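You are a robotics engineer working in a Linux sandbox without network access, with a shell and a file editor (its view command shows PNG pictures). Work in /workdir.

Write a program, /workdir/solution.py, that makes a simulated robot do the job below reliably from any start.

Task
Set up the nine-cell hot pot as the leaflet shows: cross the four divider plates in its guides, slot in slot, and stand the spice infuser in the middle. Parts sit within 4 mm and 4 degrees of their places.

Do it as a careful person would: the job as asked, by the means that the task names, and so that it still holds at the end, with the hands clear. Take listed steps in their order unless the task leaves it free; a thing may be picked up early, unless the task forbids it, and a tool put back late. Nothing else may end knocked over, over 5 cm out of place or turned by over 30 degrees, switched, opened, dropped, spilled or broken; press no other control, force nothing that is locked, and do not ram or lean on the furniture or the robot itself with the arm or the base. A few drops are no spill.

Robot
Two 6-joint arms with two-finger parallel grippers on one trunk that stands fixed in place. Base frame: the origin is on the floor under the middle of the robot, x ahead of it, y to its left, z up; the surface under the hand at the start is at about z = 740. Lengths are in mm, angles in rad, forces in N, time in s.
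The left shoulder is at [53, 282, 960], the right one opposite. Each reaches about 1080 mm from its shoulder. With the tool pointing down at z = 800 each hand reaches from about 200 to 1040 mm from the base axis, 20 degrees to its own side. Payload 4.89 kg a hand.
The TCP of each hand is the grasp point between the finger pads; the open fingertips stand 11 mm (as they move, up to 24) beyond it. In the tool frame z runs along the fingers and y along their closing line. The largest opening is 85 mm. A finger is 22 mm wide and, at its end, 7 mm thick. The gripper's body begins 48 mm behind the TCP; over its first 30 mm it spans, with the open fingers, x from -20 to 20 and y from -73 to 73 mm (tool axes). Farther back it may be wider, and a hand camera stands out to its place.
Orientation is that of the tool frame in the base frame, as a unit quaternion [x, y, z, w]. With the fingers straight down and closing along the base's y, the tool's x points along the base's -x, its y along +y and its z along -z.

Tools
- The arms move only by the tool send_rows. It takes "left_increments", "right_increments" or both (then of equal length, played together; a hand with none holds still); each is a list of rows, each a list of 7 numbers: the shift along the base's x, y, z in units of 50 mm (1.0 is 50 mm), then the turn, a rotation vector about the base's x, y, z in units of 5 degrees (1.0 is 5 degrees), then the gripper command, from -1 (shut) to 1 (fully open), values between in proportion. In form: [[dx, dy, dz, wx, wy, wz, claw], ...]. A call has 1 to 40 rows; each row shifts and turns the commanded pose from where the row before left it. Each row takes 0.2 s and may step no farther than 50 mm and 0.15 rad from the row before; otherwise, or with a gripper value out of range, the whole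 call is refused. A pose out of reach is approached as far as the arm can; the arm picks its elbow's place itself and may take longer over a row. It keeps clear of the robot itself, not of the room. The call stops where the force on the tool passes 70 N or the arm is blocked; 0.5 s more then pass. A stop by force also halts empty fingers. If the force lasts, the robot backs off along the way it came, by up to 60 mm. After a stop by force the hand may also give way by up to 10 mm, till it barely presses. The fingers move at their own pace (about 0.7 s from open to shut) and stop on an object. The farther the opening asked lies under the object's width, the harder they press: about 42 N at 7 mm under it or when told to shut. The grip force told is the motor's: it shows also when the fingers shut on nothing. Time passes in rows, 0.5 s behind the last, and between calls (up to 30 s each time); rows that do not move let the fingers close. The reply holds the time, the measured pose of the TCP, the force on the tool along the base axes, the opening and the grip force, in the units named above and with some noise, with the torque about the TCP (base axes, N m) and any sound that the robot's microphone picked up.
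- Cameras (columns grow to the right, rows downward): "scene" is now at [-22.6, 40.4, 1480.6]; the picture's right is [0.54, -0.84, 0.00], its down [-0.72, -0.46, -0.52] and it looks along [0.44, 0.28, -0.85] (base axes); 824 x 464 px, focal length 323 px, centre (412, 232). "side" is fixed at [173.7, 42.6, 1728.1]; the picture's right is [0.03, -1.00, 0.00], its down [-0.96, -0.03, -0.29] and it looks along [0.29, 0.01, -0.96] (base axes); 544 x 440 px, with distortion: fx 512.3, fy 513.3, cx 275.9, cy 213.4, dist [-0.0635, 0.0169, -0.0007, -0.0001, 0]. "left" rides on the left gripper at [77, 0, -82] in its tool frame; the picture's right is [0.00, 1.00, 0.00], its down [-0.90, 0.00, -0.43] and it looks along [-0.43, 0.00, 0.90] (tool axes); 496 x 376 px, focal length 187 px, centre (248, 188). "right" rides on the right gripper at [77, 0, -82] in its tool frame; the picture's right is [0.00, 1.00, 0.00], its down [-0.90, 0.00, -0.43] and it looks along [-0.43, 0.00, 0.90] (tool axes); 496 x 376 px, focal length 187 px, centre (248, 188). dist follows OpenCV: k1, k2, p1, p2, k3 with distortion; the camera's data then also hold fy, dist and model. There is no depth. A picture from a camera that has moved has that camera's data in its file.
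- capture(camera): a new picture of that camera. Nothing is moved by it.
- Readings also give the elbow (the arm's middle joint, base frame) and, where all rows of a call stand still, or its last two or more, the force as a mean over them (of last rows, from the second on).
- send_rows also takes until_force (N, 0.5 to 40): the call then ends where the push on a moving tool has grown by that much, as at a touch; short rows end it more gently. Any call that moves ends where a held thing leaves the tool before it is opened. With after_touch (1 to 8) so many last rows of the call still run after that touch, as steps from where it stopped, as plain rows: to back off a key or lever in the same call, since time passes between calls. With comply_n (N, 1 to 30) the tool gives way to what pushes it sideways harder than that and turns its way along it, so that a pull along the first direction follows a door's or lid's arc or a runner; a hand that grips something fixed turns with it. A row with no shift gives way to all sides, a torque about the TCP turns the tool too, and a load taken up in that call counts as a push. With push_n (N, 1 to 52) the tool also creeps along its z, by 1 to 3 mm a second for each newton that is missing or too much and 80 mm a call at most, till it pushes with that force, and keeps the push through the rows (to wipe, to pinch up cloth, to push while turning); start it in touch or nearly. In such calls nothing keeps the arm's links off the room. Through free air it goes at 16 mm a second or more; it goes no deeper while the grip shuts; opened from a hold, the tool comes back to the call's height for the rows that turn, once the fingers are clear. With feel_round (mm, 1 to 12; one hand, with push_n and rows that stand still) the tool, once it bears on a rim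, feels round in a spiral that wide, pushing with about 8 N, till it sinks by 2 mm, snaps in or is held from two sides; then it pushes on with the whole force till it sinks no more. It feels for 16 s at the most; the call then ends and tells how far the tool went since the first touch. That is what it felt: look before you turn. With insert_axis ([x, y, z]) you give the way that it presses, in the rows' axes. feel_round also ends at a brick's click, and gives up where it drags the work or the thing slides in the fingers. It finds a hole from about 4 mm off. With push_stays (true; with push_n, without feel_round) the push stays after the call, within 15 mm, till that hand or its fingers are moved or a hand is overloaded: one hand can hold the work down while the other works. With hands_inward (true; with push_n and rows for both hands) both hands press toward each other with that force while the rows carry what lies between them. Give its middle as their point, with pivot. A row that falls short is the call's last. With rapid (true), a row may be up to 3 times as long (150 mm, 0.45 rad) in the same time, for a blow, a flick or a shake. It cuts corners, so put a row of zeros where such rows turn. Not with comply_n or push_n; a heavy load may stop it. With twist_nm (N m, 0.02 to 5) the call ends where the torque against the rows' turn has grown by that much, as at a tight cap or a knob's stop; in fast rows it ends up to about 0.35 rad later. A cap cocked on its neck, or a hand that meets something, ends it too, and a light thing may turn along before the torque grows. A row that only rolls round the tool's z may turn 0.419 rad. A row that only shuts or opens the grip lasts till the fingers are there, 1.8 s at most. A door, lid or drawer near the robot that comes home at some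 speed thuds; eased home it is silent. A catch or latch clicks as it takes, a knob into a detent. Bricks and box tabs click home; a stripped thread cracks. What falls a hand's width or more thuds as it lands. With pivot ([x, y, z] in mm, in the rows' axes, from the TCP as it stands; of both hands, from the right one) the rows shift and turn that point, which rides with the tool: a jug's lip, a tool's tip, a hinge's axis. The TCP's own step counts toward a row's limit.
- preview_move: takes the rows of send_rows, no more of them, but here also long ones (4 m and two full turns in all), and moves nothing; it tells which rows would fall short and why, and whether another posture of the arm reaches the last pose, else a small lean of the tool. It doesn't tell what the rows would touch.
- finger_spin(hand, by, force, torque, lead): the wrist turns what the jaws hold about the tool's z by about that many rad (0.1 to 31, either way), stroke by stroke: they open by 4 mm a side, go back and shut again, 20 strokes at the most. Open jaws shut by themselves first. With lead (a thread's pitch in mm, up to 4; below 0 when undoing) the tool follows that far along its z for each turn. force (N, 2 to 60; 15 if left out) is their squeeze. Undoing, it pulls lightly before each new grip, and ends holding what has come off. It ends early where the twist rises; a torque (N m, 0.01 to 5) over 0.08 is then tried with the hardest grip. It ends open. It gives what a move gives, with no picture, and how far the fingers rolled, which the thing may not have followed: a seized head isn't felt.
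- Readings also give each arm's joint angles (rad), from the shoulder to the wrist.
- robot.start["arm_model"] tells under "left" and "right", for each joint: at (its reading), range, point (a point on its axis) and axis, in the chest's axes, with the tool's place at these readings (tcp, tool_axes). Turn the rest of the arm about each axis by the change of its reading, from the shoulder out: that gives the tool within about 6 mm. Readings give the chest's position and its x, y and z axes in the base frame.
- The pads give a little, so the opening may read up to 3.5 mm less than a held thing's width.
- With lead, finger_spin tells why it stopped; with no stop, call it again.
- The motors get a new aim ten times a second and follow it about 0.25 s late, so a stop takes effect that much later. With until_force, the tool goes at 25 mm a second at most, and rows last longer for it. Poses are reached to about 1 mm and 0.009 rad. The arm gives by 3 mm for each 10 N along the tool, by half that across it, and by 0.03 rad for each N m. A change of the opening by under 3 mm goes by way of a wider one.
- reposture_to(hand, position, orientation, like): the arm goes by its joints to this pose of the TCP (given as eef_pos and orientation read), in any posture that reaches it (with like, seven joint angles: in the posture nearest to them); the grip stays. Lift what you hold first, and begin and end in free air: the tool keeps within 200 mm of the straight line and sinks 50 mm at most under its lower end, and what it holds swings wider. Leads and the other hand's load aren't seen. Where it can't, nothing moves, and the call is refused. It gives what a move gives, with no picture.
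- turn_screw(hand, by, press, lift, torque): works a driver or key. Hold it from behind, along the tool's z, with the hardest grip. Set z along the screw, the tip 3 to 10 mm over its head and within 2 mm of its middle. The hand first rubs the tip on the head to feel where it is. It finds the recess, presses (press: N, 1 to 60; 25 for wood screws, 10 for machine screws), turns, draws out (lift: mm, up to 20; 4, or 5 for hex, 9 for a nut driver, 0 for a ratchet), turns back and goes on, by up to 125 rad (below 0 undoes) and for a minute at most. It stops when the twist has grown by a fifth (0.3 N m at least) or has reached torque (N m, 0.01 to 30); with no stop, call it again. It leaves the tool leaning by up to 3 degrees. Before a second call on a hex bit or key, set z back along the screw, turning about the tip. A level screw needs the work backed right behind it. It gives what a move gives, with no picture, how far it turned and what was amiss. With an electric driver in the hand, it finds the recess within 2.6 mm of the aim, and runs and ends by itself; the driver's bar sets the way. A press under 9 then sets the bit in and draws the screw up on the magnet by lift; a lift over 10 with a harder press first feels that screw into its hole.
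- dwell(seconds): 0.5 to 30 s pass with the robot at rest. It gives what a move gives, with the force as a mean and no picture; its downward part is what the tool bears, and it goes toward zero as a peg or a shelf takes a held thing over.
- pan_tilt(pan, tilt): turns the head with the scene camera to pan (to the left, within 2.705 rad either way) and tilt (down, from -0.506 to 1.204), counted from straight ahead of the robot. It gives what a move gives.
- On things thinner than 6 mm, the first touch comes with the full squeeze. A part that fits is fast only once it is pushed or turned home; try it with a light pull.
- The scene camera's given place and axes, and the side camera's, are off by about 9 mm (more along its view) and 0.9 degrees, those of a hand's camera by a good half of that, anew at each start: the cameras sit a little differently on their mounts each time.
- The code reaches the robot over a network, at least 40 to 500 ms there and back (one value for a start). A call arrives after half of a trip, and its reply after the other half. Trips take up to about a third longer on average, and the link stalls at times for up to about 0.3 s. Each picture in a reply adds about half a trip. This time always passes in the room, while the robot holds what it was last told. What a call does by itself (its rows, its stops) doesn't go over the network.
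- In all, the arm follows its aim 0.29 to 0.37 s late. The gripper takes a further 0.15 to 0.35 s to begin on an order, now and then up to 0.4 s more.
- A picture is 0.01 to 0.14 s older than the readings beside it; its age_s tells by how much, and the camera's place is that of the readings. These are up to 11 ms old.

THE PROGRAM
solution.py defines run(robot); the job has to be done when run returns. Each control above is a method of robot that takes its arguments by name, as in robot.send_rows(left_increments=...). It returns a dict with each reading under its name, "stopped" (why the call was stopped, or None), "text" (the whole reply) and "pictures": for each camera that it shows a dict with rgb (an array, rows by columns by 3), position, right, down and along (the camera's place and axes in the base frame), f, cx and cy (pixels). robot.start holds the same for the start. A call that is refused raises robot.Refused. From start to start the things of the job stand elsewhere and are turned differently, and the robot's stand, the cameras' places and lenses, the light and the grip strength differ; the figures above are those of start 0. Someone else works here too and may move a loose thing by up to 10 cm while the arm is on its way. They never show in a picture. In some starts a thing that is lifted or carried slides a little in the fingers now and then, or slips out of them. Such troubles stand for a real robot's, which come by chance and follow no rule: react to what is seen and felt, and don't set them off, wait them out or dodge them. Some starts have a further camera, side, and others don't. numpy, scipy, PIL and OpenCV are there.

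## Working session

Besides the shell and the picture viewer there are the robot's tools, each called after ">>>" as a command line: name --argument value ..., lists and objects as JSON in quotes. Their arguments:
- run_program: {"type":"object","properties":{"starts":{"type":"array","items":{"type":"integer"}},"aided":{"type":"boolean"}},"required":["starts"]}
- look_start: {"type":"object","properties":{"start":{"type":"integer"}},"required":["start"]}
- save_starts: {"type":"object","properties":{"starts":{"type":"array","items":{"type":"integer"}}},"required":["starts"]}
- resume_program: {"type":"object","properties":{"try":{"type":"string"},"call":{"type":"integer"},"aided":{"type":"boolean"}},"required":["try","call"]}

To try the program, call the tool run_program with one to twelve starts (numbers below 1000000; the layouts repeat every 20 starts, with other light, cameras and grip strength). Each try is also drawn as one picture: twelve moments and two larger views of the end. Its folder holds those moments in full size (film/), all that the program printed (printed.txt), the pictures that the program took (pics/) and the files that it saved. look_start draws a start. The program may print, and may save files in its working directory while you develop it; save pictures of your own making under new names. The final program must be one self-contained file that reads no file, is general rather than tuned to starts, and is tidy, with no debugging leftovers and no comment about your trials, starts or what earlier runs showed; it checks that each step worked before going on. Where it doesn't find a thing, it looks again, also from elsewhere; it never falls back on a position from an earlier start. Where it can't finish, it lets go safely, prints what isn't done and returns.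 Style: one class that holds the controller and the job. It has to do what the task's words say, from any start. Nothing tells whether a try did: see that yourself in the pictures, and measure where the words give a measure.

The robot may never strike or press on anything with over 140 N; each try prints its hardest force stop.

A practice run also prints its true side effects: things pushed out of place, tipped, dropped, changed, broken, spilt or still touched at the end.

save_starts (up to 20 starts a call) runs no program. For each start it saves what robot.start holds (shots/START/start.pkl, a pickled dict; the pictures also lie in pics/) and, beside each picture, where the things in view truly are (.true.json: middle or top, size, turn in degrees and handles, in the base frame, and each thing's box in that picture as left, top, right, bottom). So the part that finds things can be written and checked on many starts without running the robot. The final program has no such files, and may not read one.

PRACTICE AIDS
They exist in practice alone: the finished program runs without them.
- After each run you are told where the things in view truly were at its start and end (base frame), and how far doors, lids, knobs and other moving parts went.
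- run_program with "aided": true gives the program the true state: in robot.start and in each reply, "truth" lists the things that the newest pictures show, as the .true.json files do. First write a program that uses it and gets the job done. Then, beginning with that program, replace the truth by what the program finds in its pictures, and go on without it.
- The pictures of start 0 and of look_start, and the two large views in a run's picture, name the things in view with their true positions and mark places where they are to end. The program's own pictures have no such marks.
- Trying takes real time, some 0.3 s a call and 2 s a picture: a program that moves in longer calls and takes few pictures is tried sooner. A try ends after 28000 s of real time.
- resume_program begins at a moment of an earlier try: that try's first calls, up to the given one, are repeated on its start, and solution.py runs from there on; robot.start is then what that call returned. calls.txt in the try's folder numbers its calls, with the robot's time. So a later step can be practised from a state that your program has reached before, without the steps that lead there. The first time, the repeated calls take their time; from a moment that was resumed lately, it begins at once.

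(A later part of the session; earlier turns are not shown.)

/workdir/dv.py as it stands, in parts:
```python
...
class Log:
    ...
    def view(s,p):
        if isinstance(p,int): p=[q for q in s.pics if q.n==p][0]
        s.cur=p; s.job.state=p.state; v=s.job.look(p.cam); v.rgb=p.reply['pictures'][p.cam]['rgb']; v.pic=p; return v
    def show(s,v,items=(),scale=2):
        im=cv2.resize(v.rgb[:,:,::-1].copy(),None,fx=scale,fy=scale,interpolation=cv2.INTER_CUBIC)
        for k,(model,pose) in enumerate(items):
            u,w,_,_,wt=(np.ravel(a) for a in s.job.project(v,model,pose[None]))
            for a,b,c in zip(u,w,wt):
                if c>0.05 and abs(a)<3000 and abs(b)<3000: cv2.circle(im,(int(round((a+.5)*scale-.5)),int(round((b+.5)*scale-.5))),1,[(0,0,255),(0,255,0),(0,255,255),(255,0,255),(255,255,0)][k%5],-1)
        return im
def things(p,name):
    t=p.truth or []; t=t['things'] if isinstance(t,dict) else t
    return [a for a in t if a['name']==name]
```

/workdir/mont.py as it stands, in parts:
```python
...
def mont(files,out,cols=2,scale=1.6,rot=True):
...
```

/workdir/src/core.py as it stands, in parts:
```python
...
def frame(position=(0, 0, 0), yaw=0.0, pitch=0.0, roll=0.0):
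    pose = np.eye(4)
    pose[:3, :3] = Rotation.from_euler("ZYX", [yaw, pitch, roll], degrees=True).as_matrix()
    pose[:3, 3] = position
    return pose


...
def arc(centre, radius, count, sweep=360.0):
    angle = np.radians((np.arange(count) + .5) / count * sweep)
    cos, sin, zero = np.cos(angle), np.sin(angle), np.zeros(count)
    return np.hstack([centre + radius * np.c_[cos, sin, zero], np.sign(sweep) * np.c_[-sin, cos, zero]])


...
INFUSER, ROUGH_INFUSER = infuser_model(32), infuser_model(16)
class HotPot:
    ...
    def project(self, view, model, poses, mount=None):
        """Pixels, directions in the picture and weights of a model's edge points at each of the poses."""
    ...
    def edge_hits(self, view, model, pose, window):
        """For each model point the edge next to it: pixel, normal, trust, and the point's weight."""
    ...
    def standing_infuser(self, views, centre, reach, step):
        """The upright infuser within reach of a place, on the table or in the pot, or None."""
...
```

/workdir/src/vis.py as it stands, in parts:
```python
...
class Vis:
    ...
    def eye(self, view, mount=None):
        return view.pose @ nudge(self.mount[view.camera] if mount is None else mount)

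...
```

```bash
cd /workdir && cat build.py src/debug.py dv.py mont.py; ls runs; ls runs/009_start12
```

```text
import sys
core=open('src/core.py').read()
if len(sys.argv)>1 and sys.argv[1]=='final': open('solution.py','w').write(core)
else:
    extra=''.join(open(f'src/{n}.py').read() for n in sys.argv[1:])
    import re
    skip='__init__ pose gap wrench send move settle grip rise park watch look project support climb edge_hits place_of check_hold note middle work scene_view'.split()
    names=[n for n in re.findall(r'\n    def (\w+)\(self',core) if n not in skip]
    open('solution.py','w').write(core+'\nTRACED=%r\n'%names+open('src/debug.py').read()+extra)


# ---- development recorder (not part of the final program)
import pickle, sys, traceback
np.set_printoptions(suppress=True, precision=2, linewidth=200)
class Rec:
    def __init__(s, robot):
        s.r = robot; s.start = robot.start; s.Refused = robot.Refused; s.calls = []; s.truth = robot.start.get('truth'); s.t = 0
        s.f = open('notes.txt', 'w')
    def note(s, *a):
        print('%3d %.1f' % (len(s.calls), s.t), *a, file=s.f, flush=True)
    def __getattr__(s, name):
        def call(**kw):
            stack = [f.name for f in traceback.extract_stack()[:-1] if f.name not in ('run', 'work', 'send', '<module>', 'call', 'traced')]
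            r = getattr(s.r, name)(**kw)
            s.t = r.get('t', s.t)
            if 'truth' in r: s.truth = r['truth']
            s.calls.append(dict(name=name, kw=kw, reply=r, stack=stack, mount={k: v.copy() for k, v in s.job.mount.items()}, pot=s.job.pot))
            if r.get('stopped') and 'as much as was asked' not in r['stopped']: s.note('STOP', stack[-3:], r['stopped'][:120])
            if 'heard' in r['text']: s.note('HEARD', [l for l in r['text'].split('\n') if 'heard' in l])
            if name == 'capture': s.note('pic', kw['camera'], '/'.join(stack[-3:-1]))
            return r
        return call
    def things(s, name):
        t = s.truth or []; t = t['things'] if isinstance(t, dict) else t
        return [a for a in t if a['name'] == name]
class Dev(HotPot):
    def note(self, *a):
        self.robot.note(*[brief(x) for x in a])
        if a[0] == 'SETBACK':
            print('SETBACK call', len(self.robot.calls), str(a[1])[:70])
            self.robot.note('TRUTH', [(t['name'][:3], t['centre'], t['yaw'], t['tilt']) for n in ('square pot', 'plate holder', 'divider plate', 'spice infuser') for t in self.robot.things(n)])
def brief(x):
    if isinstance(x, np.ndarray) and x.shape == (4, 4): return 'P' + str(np.r_[x[:3, 3], Rotation.from_matrix(x[:3, :3]).as_euler('ZYX', degrees=True)].round(1))
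    if isinstance(x, np.ndarray) and x.ndim == 3: return brief(x[0]) if len(x) else '[]'
    if isinstance(x, np.ndarray): return str(x[:4])
    if isinstance(x, (tuple, list)): return '(' + ' '.join(map(brief, x[:6])) + ')'
    if isinstance(x, SimpleNamespace): return getattr(x, 'camera', 'ns')
    if isinstance(x, (float, np.floating)): return '%.2f' % x
    return str(x)
def trace(name):
    f = getattr(Dev, name)
    def traced(self, *a, **k):
        up = sys._getframe(1).f_code.co_name
        try: r = f(self, *a, **k)
        except RuntimeError as e:
            self.robot.note('RAISE', name, e); raise
        if up not in ('calibrate',): self.robot.note(up + '>' + name, brief(r))
        return r
    setattr(Dev, name, traced)
for _n in TRACED: trace(_n)
def run(robot):
    rec = Rec(robot); job = Dev(rec); rec.job = job
    try: job.work()
    except RuntimeError as e: print('GAVE UP', e)
    finally:
        pickle.dump(dict(calls=rec.calls, start=robot.start), open('log.pkl', 'wb'))
import sys,time,pickle,glob; sys.path.insert(0,'src')
from core import *
from mont import mont
np.set_printoptions(suppress=True,precision=2,linewidth=190)
class Log:
    def __init__(s,run):
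        d=pickle.load(open(f'runs/{run}/log.pkl','rb')); s.calls=d['calls']; s.start=d['start']; s.job=HotPot(s); s.pics=[]
        st=dict(s.start)
        for i,c in enumerate(s.calls):
            if c['name']=='capture':
                s.pics.append(SimpleNamespace(n=i+1,cam=c['kw']['camera'],tag='/'.join(c['stack'][-3:-1]),state=st,reply=c['reply'],truth=c['reply'].get('truth'),mount=c['mount'],pot=c['pot']))
            else: st={**st,**c['reply']}
        s.job.mount={k:v.copy() for k,v in s.calls[-1]['mount'].items()}
    def capture(s,camera): return s.cur.reply
    def view(s,p):
        if isinstance(p,int): p=[q for q in s.pics if q.n==p][0]
        s.cur=p; s.job.state=p.state; v=s.job.look(p.cam); v.rgb=p.reply['pictures'][p.cam]['rgb']; v.pic=p; return v
    def show(s,v,items=(),scale=2):
        im=cv2.resize(v.rgb[:,:,::-1].copy(),None,fx=scale,fy=scale,interpolation=cv2.INTER_CUBIC)
        for k,(model,pose) in enumerate(items):
            u,w,_,_,wt=(np.ravel(a) for a in s.job.project(v,model,pose[None]))
            for a,b,c in zip(u,w,wt):
                if c>0.05 and abs(a)<3000 and abs(b)<3000: cv2.circle(im,(int(round((a+.5)*scale-.5)),int(round((b+.5)*scale-.5))),1,[(0,0,255),(0,255,0),(0,255,255),(255,0,255),(255,255,0)][k%5],-1)
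        return im
def things(p,name):
    t=p.truth or []; t=t['things'] if isinstance(t,dict) else t
    return [a for a in t if a['name']==name]
import cv2,numpy as np,sys
def mont(files,out,cols=2,scale=1.6,rot=True):
    ims=[]
    for f in files:
        im=cv2.imread(f) if isinstance(f,str) else f
        if rot: im=im[::-1,::-1]
        im=cv2.resize(im,None,fx=scale,fy=scale,interpolation=cv2.INTER_CUBIC)
        if isinstance(f,str): cv2.putText(im,f.split('/')[-1],(5,18),0,0.6,(0,255,255),1)
        ims.append(im)
    H=max(i.shape[0] for i in ims);W=max(i.shape[1] for i in ims)
    ims=[cv2.copyMakeBorder(i,0,H-i.shape[0],0,W-i.shape[1],0) for i in ims]
    while len(ims)%cols: ims.append(np.zeros_like(ims[0]))
    cv2.imwrite(out,np.vstack([np.hstack(ims[i:i+cols]) for i in range(0,len(ims),cols)]))
if __name__=='__main__':
    mont(sys.argv[4:],sys.argv[1],int(sys.argv[2]),float(sys.argv[3]))
002_start2
003_start0
004_start0
005_start0
006_start0
007_start1
007_start10
007_start11
007_start12
007_start2
007_start3
007_start4
007_start5
007_start6
007_start7
007_start8
007_start9
008_start13
008_start14
008_start15
008_start16
009_start1
009_start10
009_start12
009_start16
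009_start17
009_start18
009_start19
009_start20
009_start21
009_start22
009_start5
009_start9
calls.txt
film
film.png
log.pkl
notes.txt
pics
printed.txt
solution.py
```

```bash
cd /workdir && sed -n 280,420p src/core.py
```

```text
        image = cv2.GaussianBlur(picture["rgb"].astype(np.float32), (0, 0), .7)
        rows, cols = np.indices(image.shape[:2])
        clear = (rows > 2) & (cols > 2) & (rows < image.shape[0] - 3) & (cols < image.shape[1] - 3)
        if camera in OTHER:
            across, down = np.abs(cols - picture["cx"]) / picture["f"], (rows - picture["cy"]) / picture["f"]
            gap = self.gap(camera)
            finger = (down > .08) & (across < .19 + .0062 * gap)
            link = down > .31 + .7 * np.maximum(0, across - .4 - .006 * gap)
            clear &= ~(finger | link) | ((across < .004 * gap - .02) & (down < .5))
        gx, gy = cv2.Scharr(image, -1, 1, 0, scale=1 / 32), cv2.Scharr(image, -1, 0, 1, scale=1 / 32)
        field = np.dstack([(gx * gx - gy * gy).mean(2), (2 * gx * gy).mean(2)])
        slope = np.sqrt(np.linalg.norm(field, axis=2)) + 1e-6
        noise = np.percentile(slope[clear], 30)
        field *= (clear / slope / (cv2.GaussianBlur(slope, (0, 0), 2.0) + 2 * noise + .3))[..., None]
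        grey = cv2.GaussianBlur(image.mean(2), (0, 0), .9)
        xx, yy, xy = (cv2.Sobel(grey, -1, *order, scale=.25) for order in ((2, 0), (0, 2), (1, 1)))
        spots = np.sqrt(np.maximum(xx * yy - xy * xy - .05 * (xx + yy) ** 2, 0))
        spots = spots / (spots + 3 * cv2.GaussianBlur(spots, (0, 0), 5) + noise + .1)
        field = np.dstack([field, 2.5 * clear * (spots - cv2.GaussianBlur(spots, (0, 0), 3.5))]).astype(np.float32)
        fields = [field] + [cv2.GaussianBlur(field, (0, 0), blur) * np.float32(gain)
                            for blur, gain in ((1.3, (1.35, 1.35, 2.2)), (3.0, (2.3, 2.3, 5)))]
        return SimpleNamespace(camera=camera, pose=pose, focal=picture["f"], image=image, clear=clear, noise=noise,
                               centre=np.float32([picture["cx"], picture["cy"]]) - .5,
                               fields=[np.dstack([f, clear]) for f in fields])

    def project(self, view, model, poses, mount=None):
        """Pixels, directions in the picture and weights of a model's edge points at each of the poses."""
        eye = view.pose @ nudge(self.mount[view.camera] if mount is None else mount)
        seen = (np.linalg.inv(eye) @ poses).astype(np.float32)
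        turn, shift = seen[:, :3, :3], seen[:, :3, 3:]
        edges, weight = model(-(turn * shift).sum(1))
        edges = np.swapaxes(edges, -1, -2).astype(np.float32)
        x, y, z = np.moveaxis(turn @ edges[..., :3, :] + shift, 1, 0)
        tx, ty, tz = np.moveaxis(turn @ edges[..., 3:, :], 1, 0)
        z = np.maximum(z, 1)
        x, y = x / z, y / z
        du, dv = tx - x * tz, ty - y * tz
        weight = weight * (z > 20) * np.where((du == 0) & (dv == 0), 1, np.minimum(1, 1.5 * np.hypot(du, dv)))
        return x * view.focal + view.centre[0], y * view.focal + view.centre[1], du, dv, weight

    def support(self, views, model, poses, blur=0):
        """How well the pictures' edges follow the model at each pose: about 0 for chance, 1 for a full match."""
        spot = ~model(np.ones((1, 3)))[0][..., 3:].reshape(-1, 3).any(1)
        parts = np.float32([~spot, spot][:1 + spot.any()]).T
        scores = []
        for first in range(0, len(poses), 1000):
            total = seen = 0
            for view in views:
                u, v, du, dv, weight = self.project(view, model, poses[first:first + 1000])
                found = cv2.remap(view.fields[blur], u, v, cv2.INTER_LINEAR)
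                match = (found[..., 0] * (dv * dv - du * du) - found[..., 1] * 2 * du * dv) / (du * du + dv * dv + 1e-3)
                total = total + (weight * np.clip(match + spot * found[..., 2], -.5, 1.2)) @ parts
                seen = seen + (weight * (.25 + .75 * found[..., 3]) + .02) @ parts
            share = total / (seen + 2)
            scores.append((share.mean(1) + share.min(1)) / 2)
        return np.concatenate(scores)

    def climb(self, views, model, poses, spread, blurs=(1, 1, 0, 0), tries=60):
        """Random local search from each pose, with the spread in the model's axes. Poses and scores, best first."""
        spread = np.array(spread, float)
        for blur in blurs:
            steps = self.random.normal(size=(len(poses), tries, 6)) * spread
            steps[:, 0] = 0
            trials = poses[:, None] @ nudge(steps)
            scores = self.support(views, model, trials.reshape(-1, 4, 4), blur).reshape(len(poses), tries)
            poses = trials[np.arange(len(poses)), scores.argmax(1)]
            spread = spread * .65
        order = np.argsort(-scores.max(1))
        return poses[order], scores.max(1)[order]

    def search(self, views, model, poses, spread, blur=1, keep=10, rough=None):
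        """Score many poses and climb from the best of them."""
        best = peaks(poses, self.support(views, rough or model, poses, blur), keep, 2.5 * max(spread[:3]))
        return self.climb(views, model, best, spread, (blur, 1, 0, 0))

    def edge_hits(self, view, model, pose, window):
        """For each model point the edge next to it: pixel, normal, trust, and the point's weight."""
        u, v, du, dv, weight = (np.ravel(a) for a in self.project(view, model, pose[None]))
        normal = np.c_[-dv, du] / (np.hypot(du, dv)[:, None] + 1e-6)
        along = np.arange(-window - .5, window + .51, .25)
        profile = 0
        for side in (-.8, 0, .8):
            us = u[:, None] + along * normal[:, :1] + side * normal[:, 1:]
            vs = v[:, None] + along * normal[:, 1:] - side * normal[:, :1]
            profile = profile + cv2.remap(view.image, us.astype(np.float32), vs.astype(np.float32), cv2.INTER_CUBIC) / 3
        slope = np.sqrt(((profile[:, 4:] - profile[:, :-4]) ** 2).mean(2))
        along = along[2:-2]
        crest = np.zeros_like(slope)
        crest[:, 1:-1] = slope[:, 1:-1] * ((slope[:, 1:-1] >= slope[:, 2:]) & (slope[:, 1:-1] >= slope[:, :-2]))
        best = np.clip((crest * np.exp(-(along / window) ** 2)).argmax(1), 1, len(along) - 2)
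        a, b, c = (slope[np.arange(len(best)), best + k] for k in (-1, 0, 1))
        shift = along[best] + .25 * np.clip(.5 * (a - c) / np.minimum(a - 2 * b + c, -1e-6), -1, 1)
        rows = np.clip(np.round(v), 0, view.clear.shape[0] - 1).astype(int)
        cols = np.clip(np.round(u), 0, view.clear.shape[1] - 1).astype(int)
        weight = weight * view.clear[rows, cols]
        trust = weight * (crest.max(1) > 0) * b ** 2 / (b ** 2 + (5 * view.noise + 1) ** 2)
        return np.c_[u, v] + shift[:, None] * normal, normal, trust, weight

    def refine(self, views, model, pose, spread, windows=(2.5, 1.5, 1.5), mount_spread=None, first_hits=None):
        """Fit the pose, and on request the camera's mount, to the edges next to the model's.

        Returns the pose and the share of the model's visible points that then lie on an edge."""
        camera = views[0].camera
        scale = np.r_[spread, np.zeros(6) if mount_spread is None else mount_spread].astype(float)
        free = np.flatnonzero(scale)
        state, start, start_mount = np.zeros(12), pose, self.mount[camera].copy()

        def misses(values):
            mount = None if mount_spread is None else start_mount + values[6:]
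            pixels = [np.vstack(self.project(view, model, (start @ nudge(values[:6]))[None], mount)[:2]).T for view in views]
            return np.concatenate([((at - hit[0]) * hit[1]).sum(1) for at, hit in zip(pixels, hits)])

        for window in windows:
            hits = first_hits if first_hits and window > 3 else [self.edge_hits(view, model, pose, window) for view in views]
            trust, miss = np.concatenate([hit[2] for hit in hits]), misses(state)
            slopes = np.array([(misses(state + .05 * np.eye(12)[k]) - miss) / .05 for k in free]).T
            step = np.zeros(len(free))
            for _ in range(6):
                weight = trust / (1 + ((miss + slopes @ step) / (.25 * window)) ** 2) / (.6 * window) ** 2
                step = -np.linalg.solve(slopes.T @ (slopes * weight[:, None]) + np.diag(scale[free] ** -2),
                                        slopes.T @ (weight * miss) + state[free] / scale[free] ** 2)
            state[free] += step
            pose = start @ nudge(state[:6])
            self.mount[camera] = start_mount + state[6:]
        return pose, (trust * (np.abs(misses(state)) < .7)).sum() / (sum(hit[3].sum() for hit in hits) + 10)

    # ---------------------------------------------------------------- the pot

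    def scene_view(self, pan=.2, tilt=1.0):
        self.state.update(self.robot.pan_tilt(pan=pan, tilt=tilt))
        return self.look("scene")

    def spot_pot(self):
        """Find the pot roughly with the head camera."""
        poses = grid((200, -450, TABLE), (800, 600, TABLE), 8, [frame(yaw=yaw) for yaw in range(-45, 45, 5)])
        for pan, tilt in ((.2, 1.0), (.6, .9), (-.3, .9), (.1, .7)):
            view = self.scene_view(pan, tilt)
            found, scores = self.search([view], POT, poses, (4, 4, 3, 0, 0, 2), 2, 16, ROUGH_POT)
            if scores[0] > .6:
                self.pot = frame((*found[0][:2, 3], TABLE), wrap(yaw_of(found[0]), 90))
                return view
```

```bash
cd /workdir && tail -45 runs/009_start12/notes.txt | cut -c1-260; sed -n 300,320p runs/009_start12/calls.txt | cut -c1-200
```

```text
329 468.6 is_seated>refine (P[444.5 214.1 786.2   0.4   0.3   0. ] 0.69)
329 468.6 next_step>is_seated True
329 468.6 is_seated>refine (P[444.9 134.8 785.1   0.4   0.1   0. ] 0.68)
329 468.6 next_step>is_seated True
329 468.6 is_seated>refine (P[404.7 174.8 783.8  90.4  -0.   -0. ] 0.53)
329 468.6 next_step>is_seated True
329 468.6 is_seated>refine (P[484.7 175.2 784.3  90.2  -0.1   0. ] 0.62)
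329 468.6 next_step>is_seated True
329 468.6 standing_infuser>search (P[442.1 175.3 794.    0.    0.    0. ] [0.27 0.27 0.27 0.27])
329 468.6 next_step>standing_infuser None
335 481.4 pic scene find_infuser/scene_view
335 481.4 standing_infuser>search (P[685.8  53.4 794.    0.    0.    0. ] [0.42 0.39 0.37 0.36])
335 481.4 find_infuser>standing_infuser None
335 481.4 RAISE find_infuser the infuser was not found
335 481.4 RAISE set_infuser the infuser was not found
335 481.4 RAISE next_step the infuser was not found
335 481.4 SETBACK the infuser was not found
335 481.4 TRUTH [('squ', [445.0, 174.0, 785.0], -90.0, 0), ('div', [444.0, 214.0, 784.0], 0.0, 0), ('div', [444.0, 134.0, 784.0], 0.0, 0), ('div', [404.0, 173.0, 784.0], 90.0, 180), ('div', [485.0, 174.0, 784.0], 90.0, 180), ('spi', [305.0, 77.0, 33.0], -142.0
335 481.4 work>let_go None
335 481.4 work>let_go None
338 490.8 pic left next_step/overview
339 490.8 pic right next_step/overview
339 490.8 track_pot>refine (P[444.3 175.1 740.    0.3   0.    0. ] 0.80)
339 490.8 overview>track_pot True
339 490.8 next_step>overview (left right)
339 490.8 is_seated>refine (P[444.1 214.2 786.1   0.4  -0.1  -0. ] 0.69)
339 490.8 next_step>is_seated True
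339 490.8 is_seated>refine (P[444.5 134.9 785.5   0.3   0.1   0. ] 0.68)
339 490.8 next_step>is_seated True
339 490.8 is_seated>refine (P[404.3 174.9 784.   90.3   0.    0. ] 0.52)
339 490.8 next_step>is_seated True
339 490.8 is_seated>refine (P[484.4 175.3 784.6  90.3  -0.    0. ] 0.64)
339 490.8 next_step>is_seated True
339 490.8 standing_infuser>search (P[441.5 175.6 794.    0.    0.    0. ] [0.32 0.32 0.32 0.3 ])
339 490.8 next_step>standing_infuser None
345 503.7 pic scene find_infuser/scene_view
345 503.7 standing_infuser>search (P[688.2  54.1 794.    0.    0.    0. ] [0.43 0.42 0.39 0.37])
345 503.7 find_infuser>standing_infuser None
345 503.7 RAISE find_infuser the infuser was not found
345 503.7 RAISE set_infuser the infuser was not found
345 503.7 RAISE next_step the infuser was not found
345 503.7 SETBACK the infuser was not found
345 503.7 TRUTH [('squ', [445.0, 174.0, 785.0], -90.0, 0), ('div', [444.0, 214.0, 784.0], 0.0, 0), ('div', [444.0, 134.0, 784.0], 0.0, 0), ('div', [404.0, 173.0, 784.0], 90.0, 180), ('div', [485.0, 174.0, 784.0], 90.0, 180), ('spi', [305.0, 77.0, 33.0], -142.0
345 503.7 work>let_go None
345 503.7 work>let_go None
300 416.5 s send_rows
301 417.6 s pan_tilt
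302 417.7 s capture
303 423.4 s send_rows
304 426.9 s send_rows
305 427.0 s capture
306 429.5 s send_rows
307 429.6 s capture
308 431.2 s send_rows
309 433.3 s send_rows
310 435.1 s send_rows
311 436.2 s send_rows
312 438.6 s send_rows
313 439.8 s send_rows
314 441.1 s send_rows
315 442.3 s send_rows
316 443.4 s send_rows
317 446.4 s send_rows
318 446.5 s capture
319 446.7 s capture
320 448.8 s send_rows
```

View /workdir/runs/009_start12/film.png

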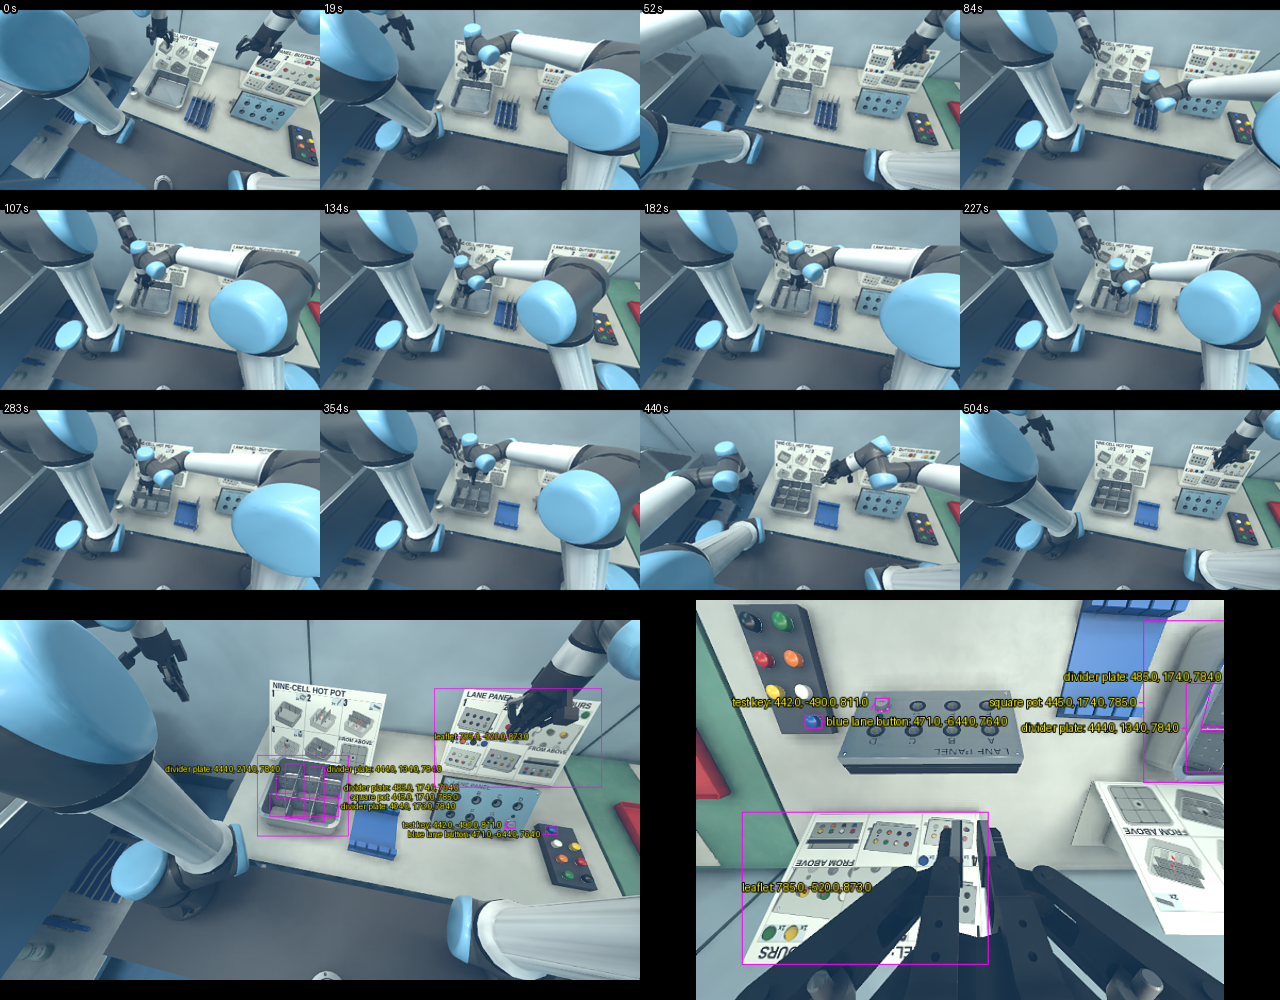

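```bash
cd /workdir && grep -n -E "^ *(30[2-9]|31[0-9]) " runs/009_start12/notes.txt | cut -c1-330 | head -40; python - <<'E'
from dv import *
L=Log('009_start12')
for i in range(305,318):
    c=L.calls[i]; r=c['reply']
    if c['name']=='send_rows': print(i+1,c['stack'][-3:],r['t'],r['left_eef_pos'],r['left_finger_gap'],r['left_ft_force'],r['stopped'], [ (t['centre'],t['tilt']) for t in (r.get('truth') or []) if isinstance(t,dict) and t['name']=='spice infuser'])
E
for r in runs/009*; do echo $r $(grep -c "left the tool" $r/notes.txt) $(grep -c SETBACK $r/notes.txt); done
```

```text
338:302 417.6 pic scene find_infuser/scene_view
339:302 417.6 standing_infuser>search (P[332.  382.3 794.    0.    0.    0. ] [0.8  0.8  0.42 0.39])
340:302 417.6 standing_infuser>refine (P[333.9 384.4 792.    0.    0.    0. ] 0.76)
341:302 417.6 find_infuser>standing_infuser P[333.9 384.4 792.    0.    0.    0. ]
342:305 426.9 pic left set_infuser/find_infuser
343:305 426.9 standing_infuser>search (P[334.7 385.6 794.    0.    0.    0. ] [0.96 0.96 0.96 0.96])
344:305 426.9 standing_infuser>refine (P[334.7 385.2 792.    0.    0.    0. ] 0.60)
345:305 426.9 find_infuser>standing_infuser P[334.7 385.2 792.    0.    0.    0. ]
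346:305 426.9 set_infuser>find_infuser P[334.7 385.2 792.    0.    0.    0. ]
347:307 429.5 pic left set_infuser/pick_infuser
348:307 429.5 standing_infuser>search (P[334.5 385.7 794.    0.    0.    0. ] [0.85 0.85 0.85 0.32])
349:307 429.5 standing_infuser>refine (P[336.2 385.5 792.    0.    0.    0. ] 0.58)
350:307 429.5 pick_infuser>standing_infuser P[336.2 385.5 792.    0.    0.    0. ]
351:311 436.2 pick_infuser>take P[   0.5    0.8   50.6 -180.     0.  -179.7]
352:311 436.2 set_infuser>pick_infuser P[  0.5   0.   50.6 180.    0.  180. ]
353:312 438.6 STOP ['set_infuser', 'rise', 'move'] stopped in row 10 (left hand): the held thing left the tool; the commanded pose is now the measured one
354:312 438.6 HEARD ['heard: thud, thud']
355:312 438.6 RAISE set_infuser the left arm stopped: stopped in row 10 (left hand): the held thing left the tool; the commanded pose is now the measured one
356:312 438.6 RAISE next_step the left arm stopped: stopped in row 10 (left hand): the held thing left the tool; the commanded pose is now the measured one
357:312 438.6 SETBACK the left arm stopped: stopped in row 10 (left hand): the held thing left the tool; the commanded pose is now the measured one
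358:312 438.6 TRUTH [('squ', [445.0, 174.0, 785.0], -90.0, 0), ('pla', [377.0, -80.0, 758.0], -93.0, 0), ('div', [444.0, 214.0, 784.0], 0.0, 0), ('div', [444.0, 134.0, 784.0], 0.0, 0), ('div', [404.0, 173.0, 784.0], 90.0, 180), ('div', [485.0, 174.0, 784.0], 90.0, 180), ('spi', [353.0, 416.0, 46.0], 11.0, 122)]
359:316 443.4 work>let_go None
360:316 443.4 work>let_go None
361:318 446.4 pic left next_step/overview
362:319 446.4 pic right next_step/overview
363:319 446.4 track_pot>refine (P[444.3 174.9 740.    0.3   0.    0. ] 0.83)
364:319 446.4 overview>track_pot True
365:319 446.4 next_step>overview (left right)
366:319 446.4 is_seated>refine (P[444.1 214.1 786.1   0.4   0.3   0. ] 0.70)
367:319 446.4 next_step>is_seated True
368:319 446.4 is_seated>refine (P[444.5 134.8 785.5   0.3  -0.   -0. ] 0.67)
369:319 446.4 next_step>is_seated True
370:319 446.4 is_seated>refine (P[404.3 174.7 783.8  90.3  -0.   -0. ] 0.57)
371:319 446.4 next_step>is_seated True
372:319 446.4 is_seated>refine (P[484.3 175.1 784.5  90.2  -0.    0. ] 0.58)
373:319 446.4 next_step>is_seated True
374:319 446.4 standing_infuser>search (P[441.4 176.  794.    0.    0.    0. ] [0.26 0.26 0.26 0.26])
375:319 446.4 next_step>standing_infuser None
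306 ['set_infuser', 'pick_infuser', 'move'] 429.5 [304.3, 384.9, 888.5] 50.4 [-0.4, -0.6, 0.0] None [([334.0, 384.0, 792.0], 0)]
308 ['pick_infuser', 'take', 'move'] 431.2 [336.6, 385.4, 872.8] 50.4 [-0.3, -0.1, -0.4] None [([334.0, 384.0, 792.0], 0)]
309 ['pick_infuser', 'take', 'move'] 433.3 [336.7, 385.0, 842.6] 50.4 [0.5, -0.5, 0.0] None [([334.0, 384.0, 792.0], 0)]
310 ['pick_infuser', 'take', 'grip'] 435.1 [336.6, 385.0, 842.6] 21.8 [1.2, -0.8, 0.9] None [([334.0, 385.0, 792.0], 0)]
311 ['pick_infuser', 'take', 'grip'] 436.2 [336.6, 385.0, 842.6] 21.8 [0.2, -1.2, 0.4] None [([334.0, 385.0, 792.0], 0)]
312 ['set_infuser', 'rise', 'move'] 438.6 [336.9, 385.0, 933.9] 0.1 [0.8, 0.0, -0.6] stopped in row 10 (left hand): the held thing left the tool; the commanded pose is now the measured one [([353.0, 416.0, 46.0], 122)]
313 ['_run_module_as_main', '_run_code', 'let_go'] 439.8 [336.7, 384.8, 934.0] 0.1 [0.1, -0.3, -0.8] None [([443.0, 196.0, 33.0], 89)]
314 ['_run_code', 'let_go', 'grip'] 441.1 [336.7, 384.8, 934.0] 20.0 [-0.3, 0.4, 0.5] None [([357.0, 119.0, 33.0], 89)]
315 ['_run_code', 'let_go', 'grip'] 442.3 [336.7, 384.8, 934.0] 20.0 [-0.4, -0.1, 0.2] None [([315.0, 84.0, 33.0], 89)]
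316 ['let_go', 'rise', 'move'] 443.4 [336.7, 384.7, 960.9] 20.0 [0.5, 0.8, 0.7] None [([305.0, 77.0, 33.0], 89)]
317 ['next_step', 'overview', 'move'] 446.4 [498.2, 175.4, 987.9] 20.0 [-0.1, -0.3, -0.8] None [([305.0, 77.0, 33.0], 89)]
runs/009_start1 5 3
runs/009_start10 0 0
runs/009_start12 4 4
runs/009_start16 0 0
runs/009_start17 0 1
runs/009_start18 0 0
runs/009_start19 0 0
runs/009_start20 0 0
runs/009_start21 0 3
runs/009_start22 0 0
runs/009_start5 0 0
runs/009_start9 0 0
```

```bash
cd /workdir && python - <<'E'
from dv import *
ims=[]
for run in ['009_start12','009_start5','009_start16','009_start1','009_start9','009_start17']:
    L=Log(run)
    p=[q for q in L.pics if q.cam=='left' and 'find_infuser' in q.tag][0]
    ims.append(p.reply['pictures']['left']['rgb'][:,:,::-1].copy())
mont(ims,'tmp/a.png',3,1.0)
E
```

```text
(no output)
```

View /workdir/tmp/a.png

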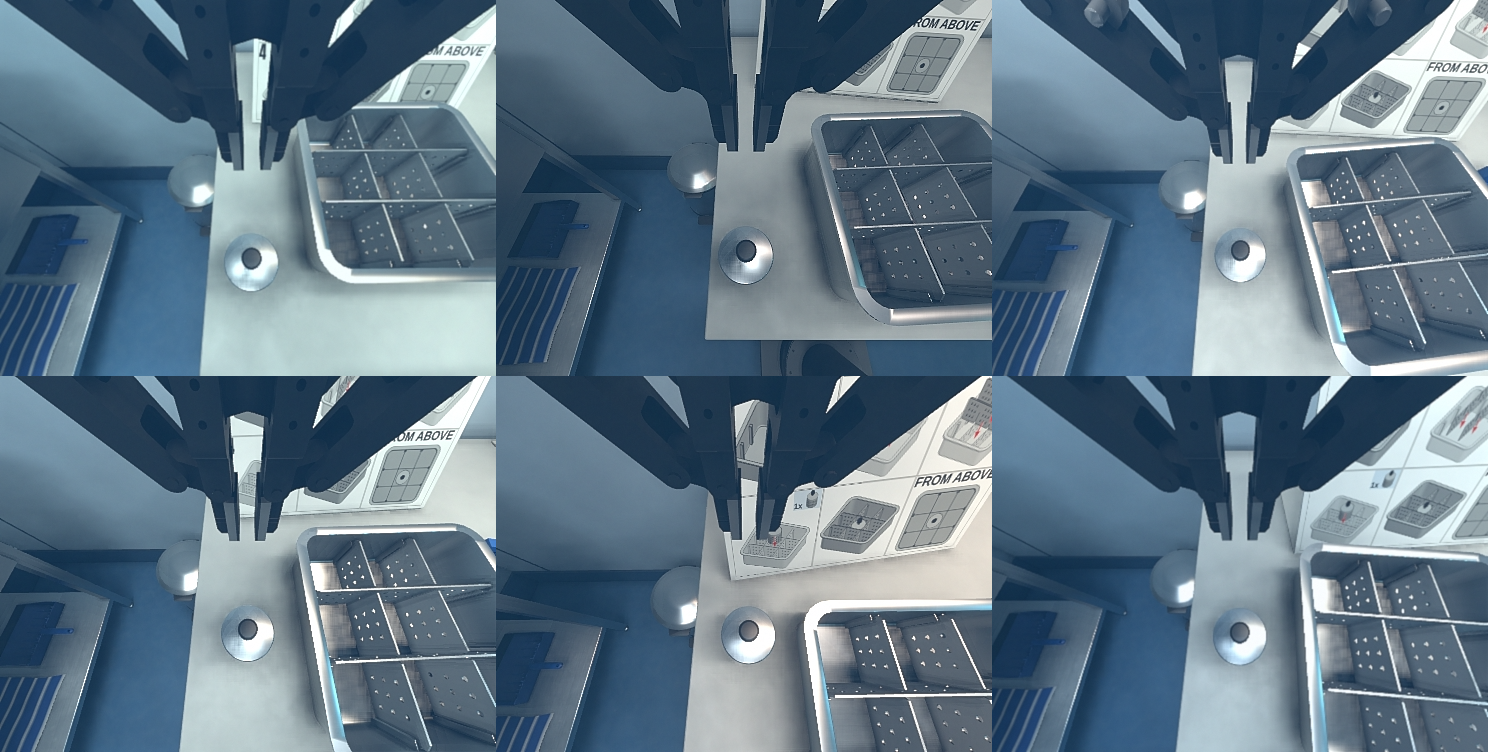

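```bash
cd /workdir && for s in 1 17 21; do echo == $s; grep -B6 -E "SETBACK" runs/009_start$s/notes.txt | grep -v -E "RAISE|TRUTH" | cut -c1-170; done | head -60; echo; grep -E "next_step>(is_seated|standing)|set_plate |set_infuser " runs/009_start20/notes.txt | cut -c1-90 | awk '{printf "%s:%s:%s ", $1,$3,$4} END{print ""}' | sed 's/next_step>//g'
```

```text
== 1
 99 193.5 pick_plate>find_plate (P[ 501.9 -106.6  792.3  -12.3    0.1    3.9] (right right))
101 203.8 pic right set_plate/pick_plate
101 203.8 pick_plate>refine (P[ 501.9 -106.5  792.3  -12.3    0.1    3.8] 0.28)
101 203.8 SETBACK the plate is no longer where it was seen
--
174 331.8 pick_plate>find_plate (P[ 494.1 -141.1  791.6  -12.5   -0.     0.8] (right right))
176 341.9 pic right set_plate/pick_plate
176 341.9 pick_plate>refine (P[ 494.1 -141.4  791.6  -12.3   -0.     0.9] 0.27)
176 341.9 SETBACK the plate is no longer where it was seen
--
186 370.4 pick_plate>refine (P[ 493.7 -141.1  791.6  -12.4   -0.1    1.3] 0.54)
190 379.3 pick_plate>take P[   0.6    0.    28.1 -179.9   -0.3  179.9]
192 384.6 STOP ['pick_plate', 'rise', 'move'] stopped in row 7 (right hand): the held thing left the tool; the commanded pose is now the measured one
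192 384.6 SETBACK the right arm stopped: stopped in row 7 (right hand): the held thing left the tool; the commanded pose is now the measured one
== 17
 97 168.0 pick_plate>find_plate (P[357.6 -81.8 791.9  14.9  -0.    0.4] (right right))
 99 176.0 pic right set_plate/pick_plate
 99 176.0 pick_plate>refine (P[357.6 -81.6 791.9  15.   -0.    0.4] 0.36)
 99 176.0 SETBACK the plate is no longer where it was seen
== 21
104 198.7 pick_plate>find_plate (P[ 502.  -106.4  792.5  -12.6    0.     3.4] (right right))
106 209.0 pic right set_plate/pick_plate
106 209.0 pick_plate>refine (P[ 502.  -106.4  792.5  -12.6    0.     3.4] 0.37)
106 209.0 SETBACK the plate is no longer where it was seen
--
184 341.0 pick_plate>find_plate (P[ 493.8 -141.6  792.4  -12.2   -0.1    3.4] (right right))
186 352.2 pic right set_plate/pick_plate
186 352.2 pick_plate>refine (P[ 493.9 -141.1  792.4  -12.3   -0.1    3.3] 0.28)
186 352.2 SETBACK the plate is no longer where it was seen
--
262 484.5 pick_plate>find_plate (P[ 486.1 -176.9  792.4  -12.7    0.     3.7] (right right))
264 494.4 pic right set_plate/pick_plate
264 494.4 pick_plate>refine (P[ 486.2 -176.6  792.4  -12.7    0.     3.7] 0.34)
264 494.4 SETBACK the plate is no longer where it was seen

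30:is_seated:False 30:is_seated:False 30:is_seated:False 30:is_seated:False 30:standing_infuser:None 96:set_plate:None 100:is_seated:True 100:is_seated:False 100:is_seated:False 100:is_seated:False 100:standing_infuser:None 163:set_plate:None 167:is_seated:True 167:is_seated:True 167:is_seated:False 167:is_seated:False 167:standing_infuser:None 229:set_plate:None 233:is_seated:True 233:is_seated:True 233:is_seated:True 233:is_seated:False 233:standing_infuser:None 297:set_plate:None 301:is_seated:True 301:is_seated:True 301:is_seated:True 301:is_seated:True 301:standing_infuser:None 330:set_infuser:None 334:is_seated:True 334:is_seated:True 334:is_seated:True 334:is_seated:True 334:standing_infuser:P[417.7 350:set_infuser:None 354:is_seated:True 354:is_seated:True 354:is_seated:True 354:is_seated:True 354:standing_infuser:P[417.8 370:set_infuser:None 374:is_seated:True 374:is_seated:True 374:is_seated:True 374:is_seated:True 374:standing_infuser:P[417.8 390:set_infuser:None 394:is_seated:True 394:is_seated:True 394:is_seated:True 394:is_seated:True 394:standing_infuser:P[418.6 
```

```bash
cd /workdir && cat > t17.py <<'E'
from dv import *
ims=[]
for run in sorted(glob.glob('runs/009*')):
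    run=run[5:]; L=Log(run); J=L.job
    out=[]
    for p in L.pics:
        if p.cam=='left' and ('find_infuser' in p.tag.split('/')[-1] or 'pick_infuser' in p.tag.split('/')[-1] or 'overview' in p.tag):
            t=things(p,'spice infuser')
            if not t or t[0]['tilt']>3: continue
            c=np.array(t[0]['centre'])
            if 'overview' in p.tag and c[2]<794: continue
            v=L.view(p); J.pot=p.pot
            f=J.standing_infuser([v],c,9,3)
            if f is None: continue
            out.append((p.tag.split('/')[-1][:4],int(c[2]),(f[:2,3]-c[:2]).round(1).tolist()))
            if run in('009_start12','009_start20') and len(ims)<6:
                im=L.show(v,[(INFUSER,frame(c))],8)
                u,w=[int(np.mean(a)*8) for a in J.project(v,INFUSER,frame(c)[None])[:2]]
                im=cv2.copyMakeBorder(im,400,400,400,400,0)
                ims.append(im[w+400-380:w+400+380,u+400-380:u+400+380])
    p=L.pics[-1]; t=things(L.pics[3],'square pot')
    print(run,'pot err',(p.pot[:2,3]-t[0]['centre'][:2]).round(1),out[:5])
mont(ims,'tmp/a.png',3,.65)
E
python t17.py
```

```text
009_start1 pot err [0.8 0.3] [('find', 792, [1.0, 0.6]), ('pick', 792, [2.4, 1.1]), ('over', 796, [1.2, 1.1])]
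009_start10 pot err [-1.  -0.4] [('find', 792, [0.7, -0.7]), ('pick', 792, [2.2, -0.5]), ('over', 796, [0.4, -1.2])]
009_start12 pot err [-0.7  1.1] [('find', 792, [0.7, 1.2]), ('pick', 792, [2.2, 1.5])]
009_start16 pot err [-0.2  0.2] [('find', 792, [-0.1, 1.4]), ('pick', 792, [1.1, 1.0])]
009_start17 pot err [-0.3 -0.7] []
009_start18 pot err [ 0.8 -0.2] [('find', 792, [0.5, -0.5]), ('pick', 792, [2.2, -0.5]), ('over', 796, [1.0, -0.2])]
009_start19 pot err [-0.3  1.1] [('over', 796, [-0.1, 1.3])]
009_start20 pot err [ 2.  -0.2] [('find', 792, [1.1, 0.6]), ('pick', 792, [2.7, -0.0]), ('over', 796, [0.8, -0.2]), ('pick', 796, [3.0, -0.4]), ('over', 796, [0.9, 0.2])]
009_start21 pot err [ 0.7 -1.4] [('over', 796, [0.6, -0.4])]
009_start22 pot err [0.9 0.3] [('find', 792, [1.3, 1.0]), ('pick', 792, [2.5, 1.0]), ('over', 796, [0.0, 1.0])]
009_start5 pot err [-0.3  0.8] [('find', 792, [-0.2, 0.6]), ('pick', 792, [0.5, -0.9]), ('pick', 792, [1.5, 0.5]), ('over', 796, [-0.6, 1.1])]
009_start9 pot err [-0.1  1.5] [('find', 792, [0.7, 1.2]), ('pick', 792, [1.7, 1.6])]
```

View /workdir/tmp/a.png

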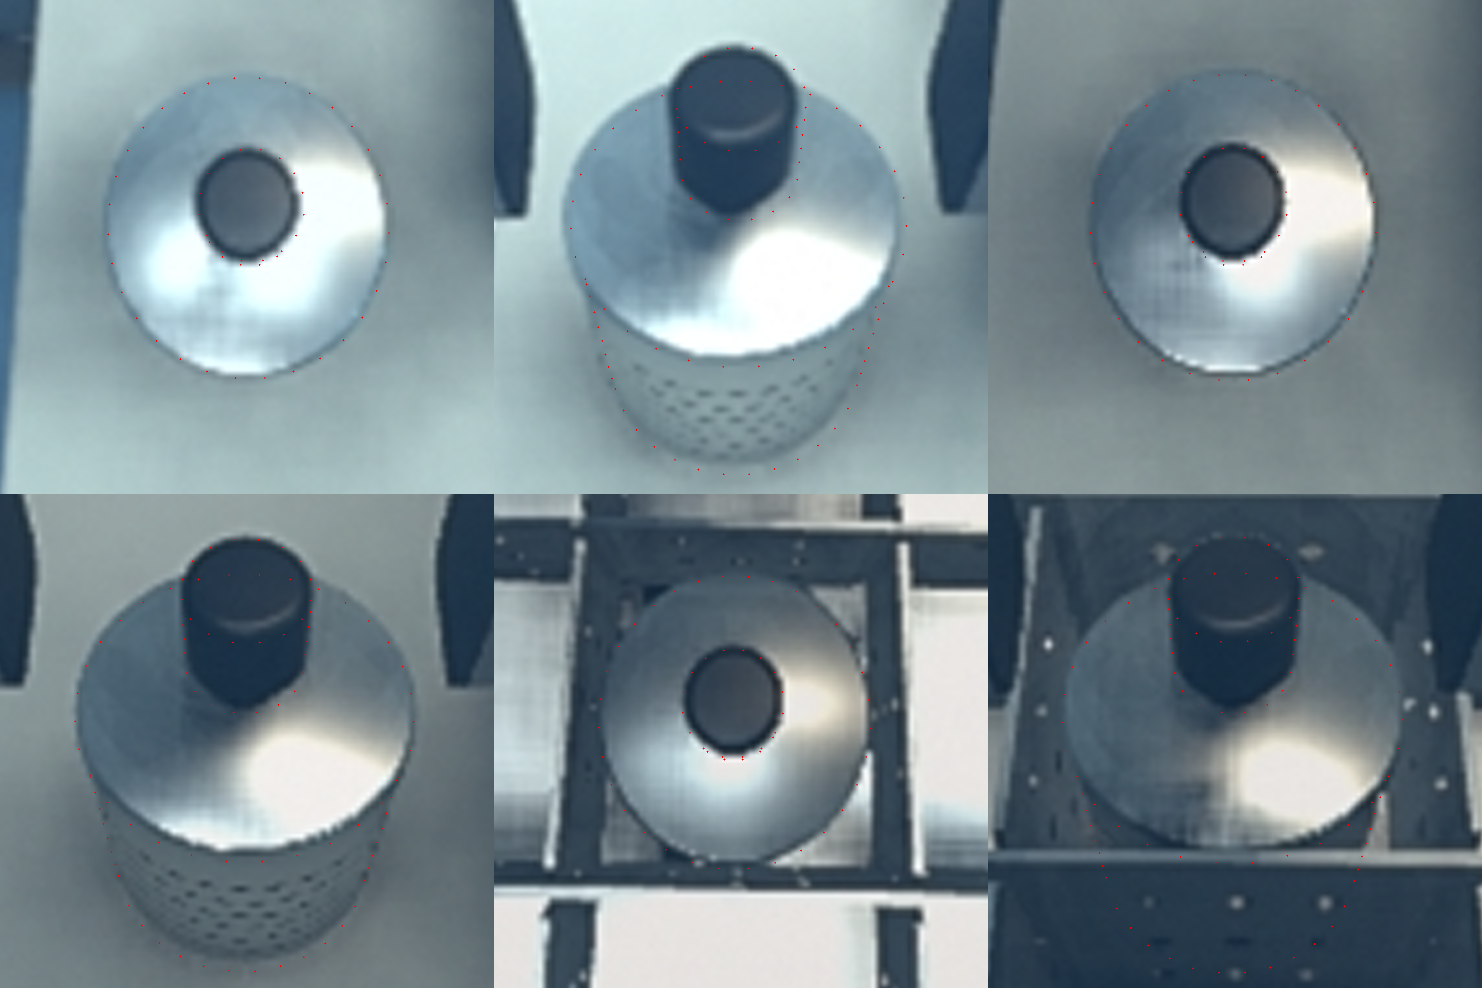

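```bash
cd /workdir && cat > t18.py <<'E'
from dv import *
from scipy.optimize import least_squares
def make(P,count=32):
    lr,lz,kr,kz,k2r,k2z,br,bz,wr,kwr=P
    rings = ((lr, lz, 1, count), (kr, kz, 1, count // 2), (k2r, k2z, 0, count // 2), (br, bz, -1, count))
    circles = np.vstack([arc((0, 0, z), radius, points) for radius, z, _, points in rings])
    ends = np.concatenate([np.full(points, end) for _, _, end, points in rings])
    walls = [(wr, z) for z in np.linspace(-46, 6, count // 4)] + [(kwr, z) for z in np.linspace(37, 47, count // 8)]
    radius, height = np.array(walls * 2).T
    side = np.repeat([-1, 1], len(walls))
    def model(eye):
        reach = np.hypot(eye[:, :1], eye[:, 1:2]) + 1e-6
        angle = np.arctan2(eye[:, 1:2], eye[:, :1]) + side * np.arccos(np.minimum(radius / reach, 1))
        outline = np.zeros((len(eye), len(side), 6))
        outline[..., 0], outline[..., 1] = radius * np.cos(angle), radius * np.sin(angle)
        outline[..., 2], outline[..., 5] = height, 1
        sideways = np.minimum(1, 1.5 * np.maximum(reach - radius, 0) / (np.abs(eye[:, 2:]) + 1))
        facing = eye[:, :2] @ circles[:, :2].T > (circles[:, :2] ** 2).sum(1)
        whole = (eye[:, 2:] - circles[:, 2]) * ends > 0
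        edges = np.concatenate([np.broadcast_to(circles, (len(eye),) + circles.shape), outline], 1)
        return edges, np.hstack([np.where(whole, 1, .5 * facing), sideways])
    return model
sets=[]
for run in sorted(glob.glob('runs/009*')):
    run=run[5:]; L=Log(run); J=L.job
    vs=[];c0=None
    for p in L.pics:
        if p.cam=='left' and p.tag.split('/')[-1] in('find_infuser','pick_infuser'):
            t=things(p,'spice infuser')
            if not t: continue
            c=np.array(t[0]['centre'])
            if c[2]!=792 or (c0 is not None and abs(c-c0).max()>1): continue
            c0=c; vs.append(L.view(p))
    if len(vs)>=2: sets.append((J,vs,c0))
print(len(sets))
P=np.array([32.7,18,10.6,51,10.6,32,31,-51,31.5,10.6]); X=np.zeros((len(sets),3))+[.5,.5,0]
for win in (2.5,2,1.5,1.5):
    m=make(P)
    H=[[J.edge_hits(v,m,frame(c+x),win) for v in vs] for (J,vs,c),x in zip(sets,X)]
    def res(q):
        m=make(q[:10]); out=[]
        for (J,vs,c),x,hs in zip(sets,q[10:].reshape(-1,3),H):
            for v,h in zip(vs,hs):
                at=np.vstack(J.project(v,m,frame(c+x)[None])[:2]).T
                out.append(((at-h[0])*h[1]).sum(1)*np.sqrt(h[2]))
            out.append(x*[.2,.2,1])
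        return np.concatenate(out+[(q[:10]-P)*.05])
    r=least_squares(res,np.r_[P,X.ravel()],loss='cauchy',f_scale=.4,diff_step=None,x_scale=1,jac=lambda q:np.array([(res(q+.05*e)-res(q-.05*e))/.1 for e in np.eye(len(q))]).T,max_nfev=8)
    P=r.x[:10]; X=r.x[10:].reshape(-1,3); print(P,np.median(abs(r.fun[r.fun!=0])))
print(X.T)
E
python t18.py
```

```text
8
[ 32.12  18.38  10.56  50.37  10.53  31.81  32.16 -47.24  32.31  10.79] 0.17915886226339378
[ 32.1   18.35  10.58  50.36  10.55  31.84  32.25 -46.95  32.5   10.79] 0.1650209713438722
[ 32.08  18.42  10.7   50.13  10.52  31.85  32.25 -46.88  32.52  10.79] 0.1550550879474768
[ 32.07  18.44  10.75  50.02  10.51  31.83  32.24 -46.86  32.51  10.78] 0.15497604927799521
[[ 0.91  0.66  0.63 -0.27  0.68  1.11  1.11  0.39]
 [ 0.83 -0.65  1.32  1.01 -0.52  0.    0.89  1.35]
 [-0.09 -0.04  0.19 -0.08  0.03 -0.11  0.11  0.01]]
```

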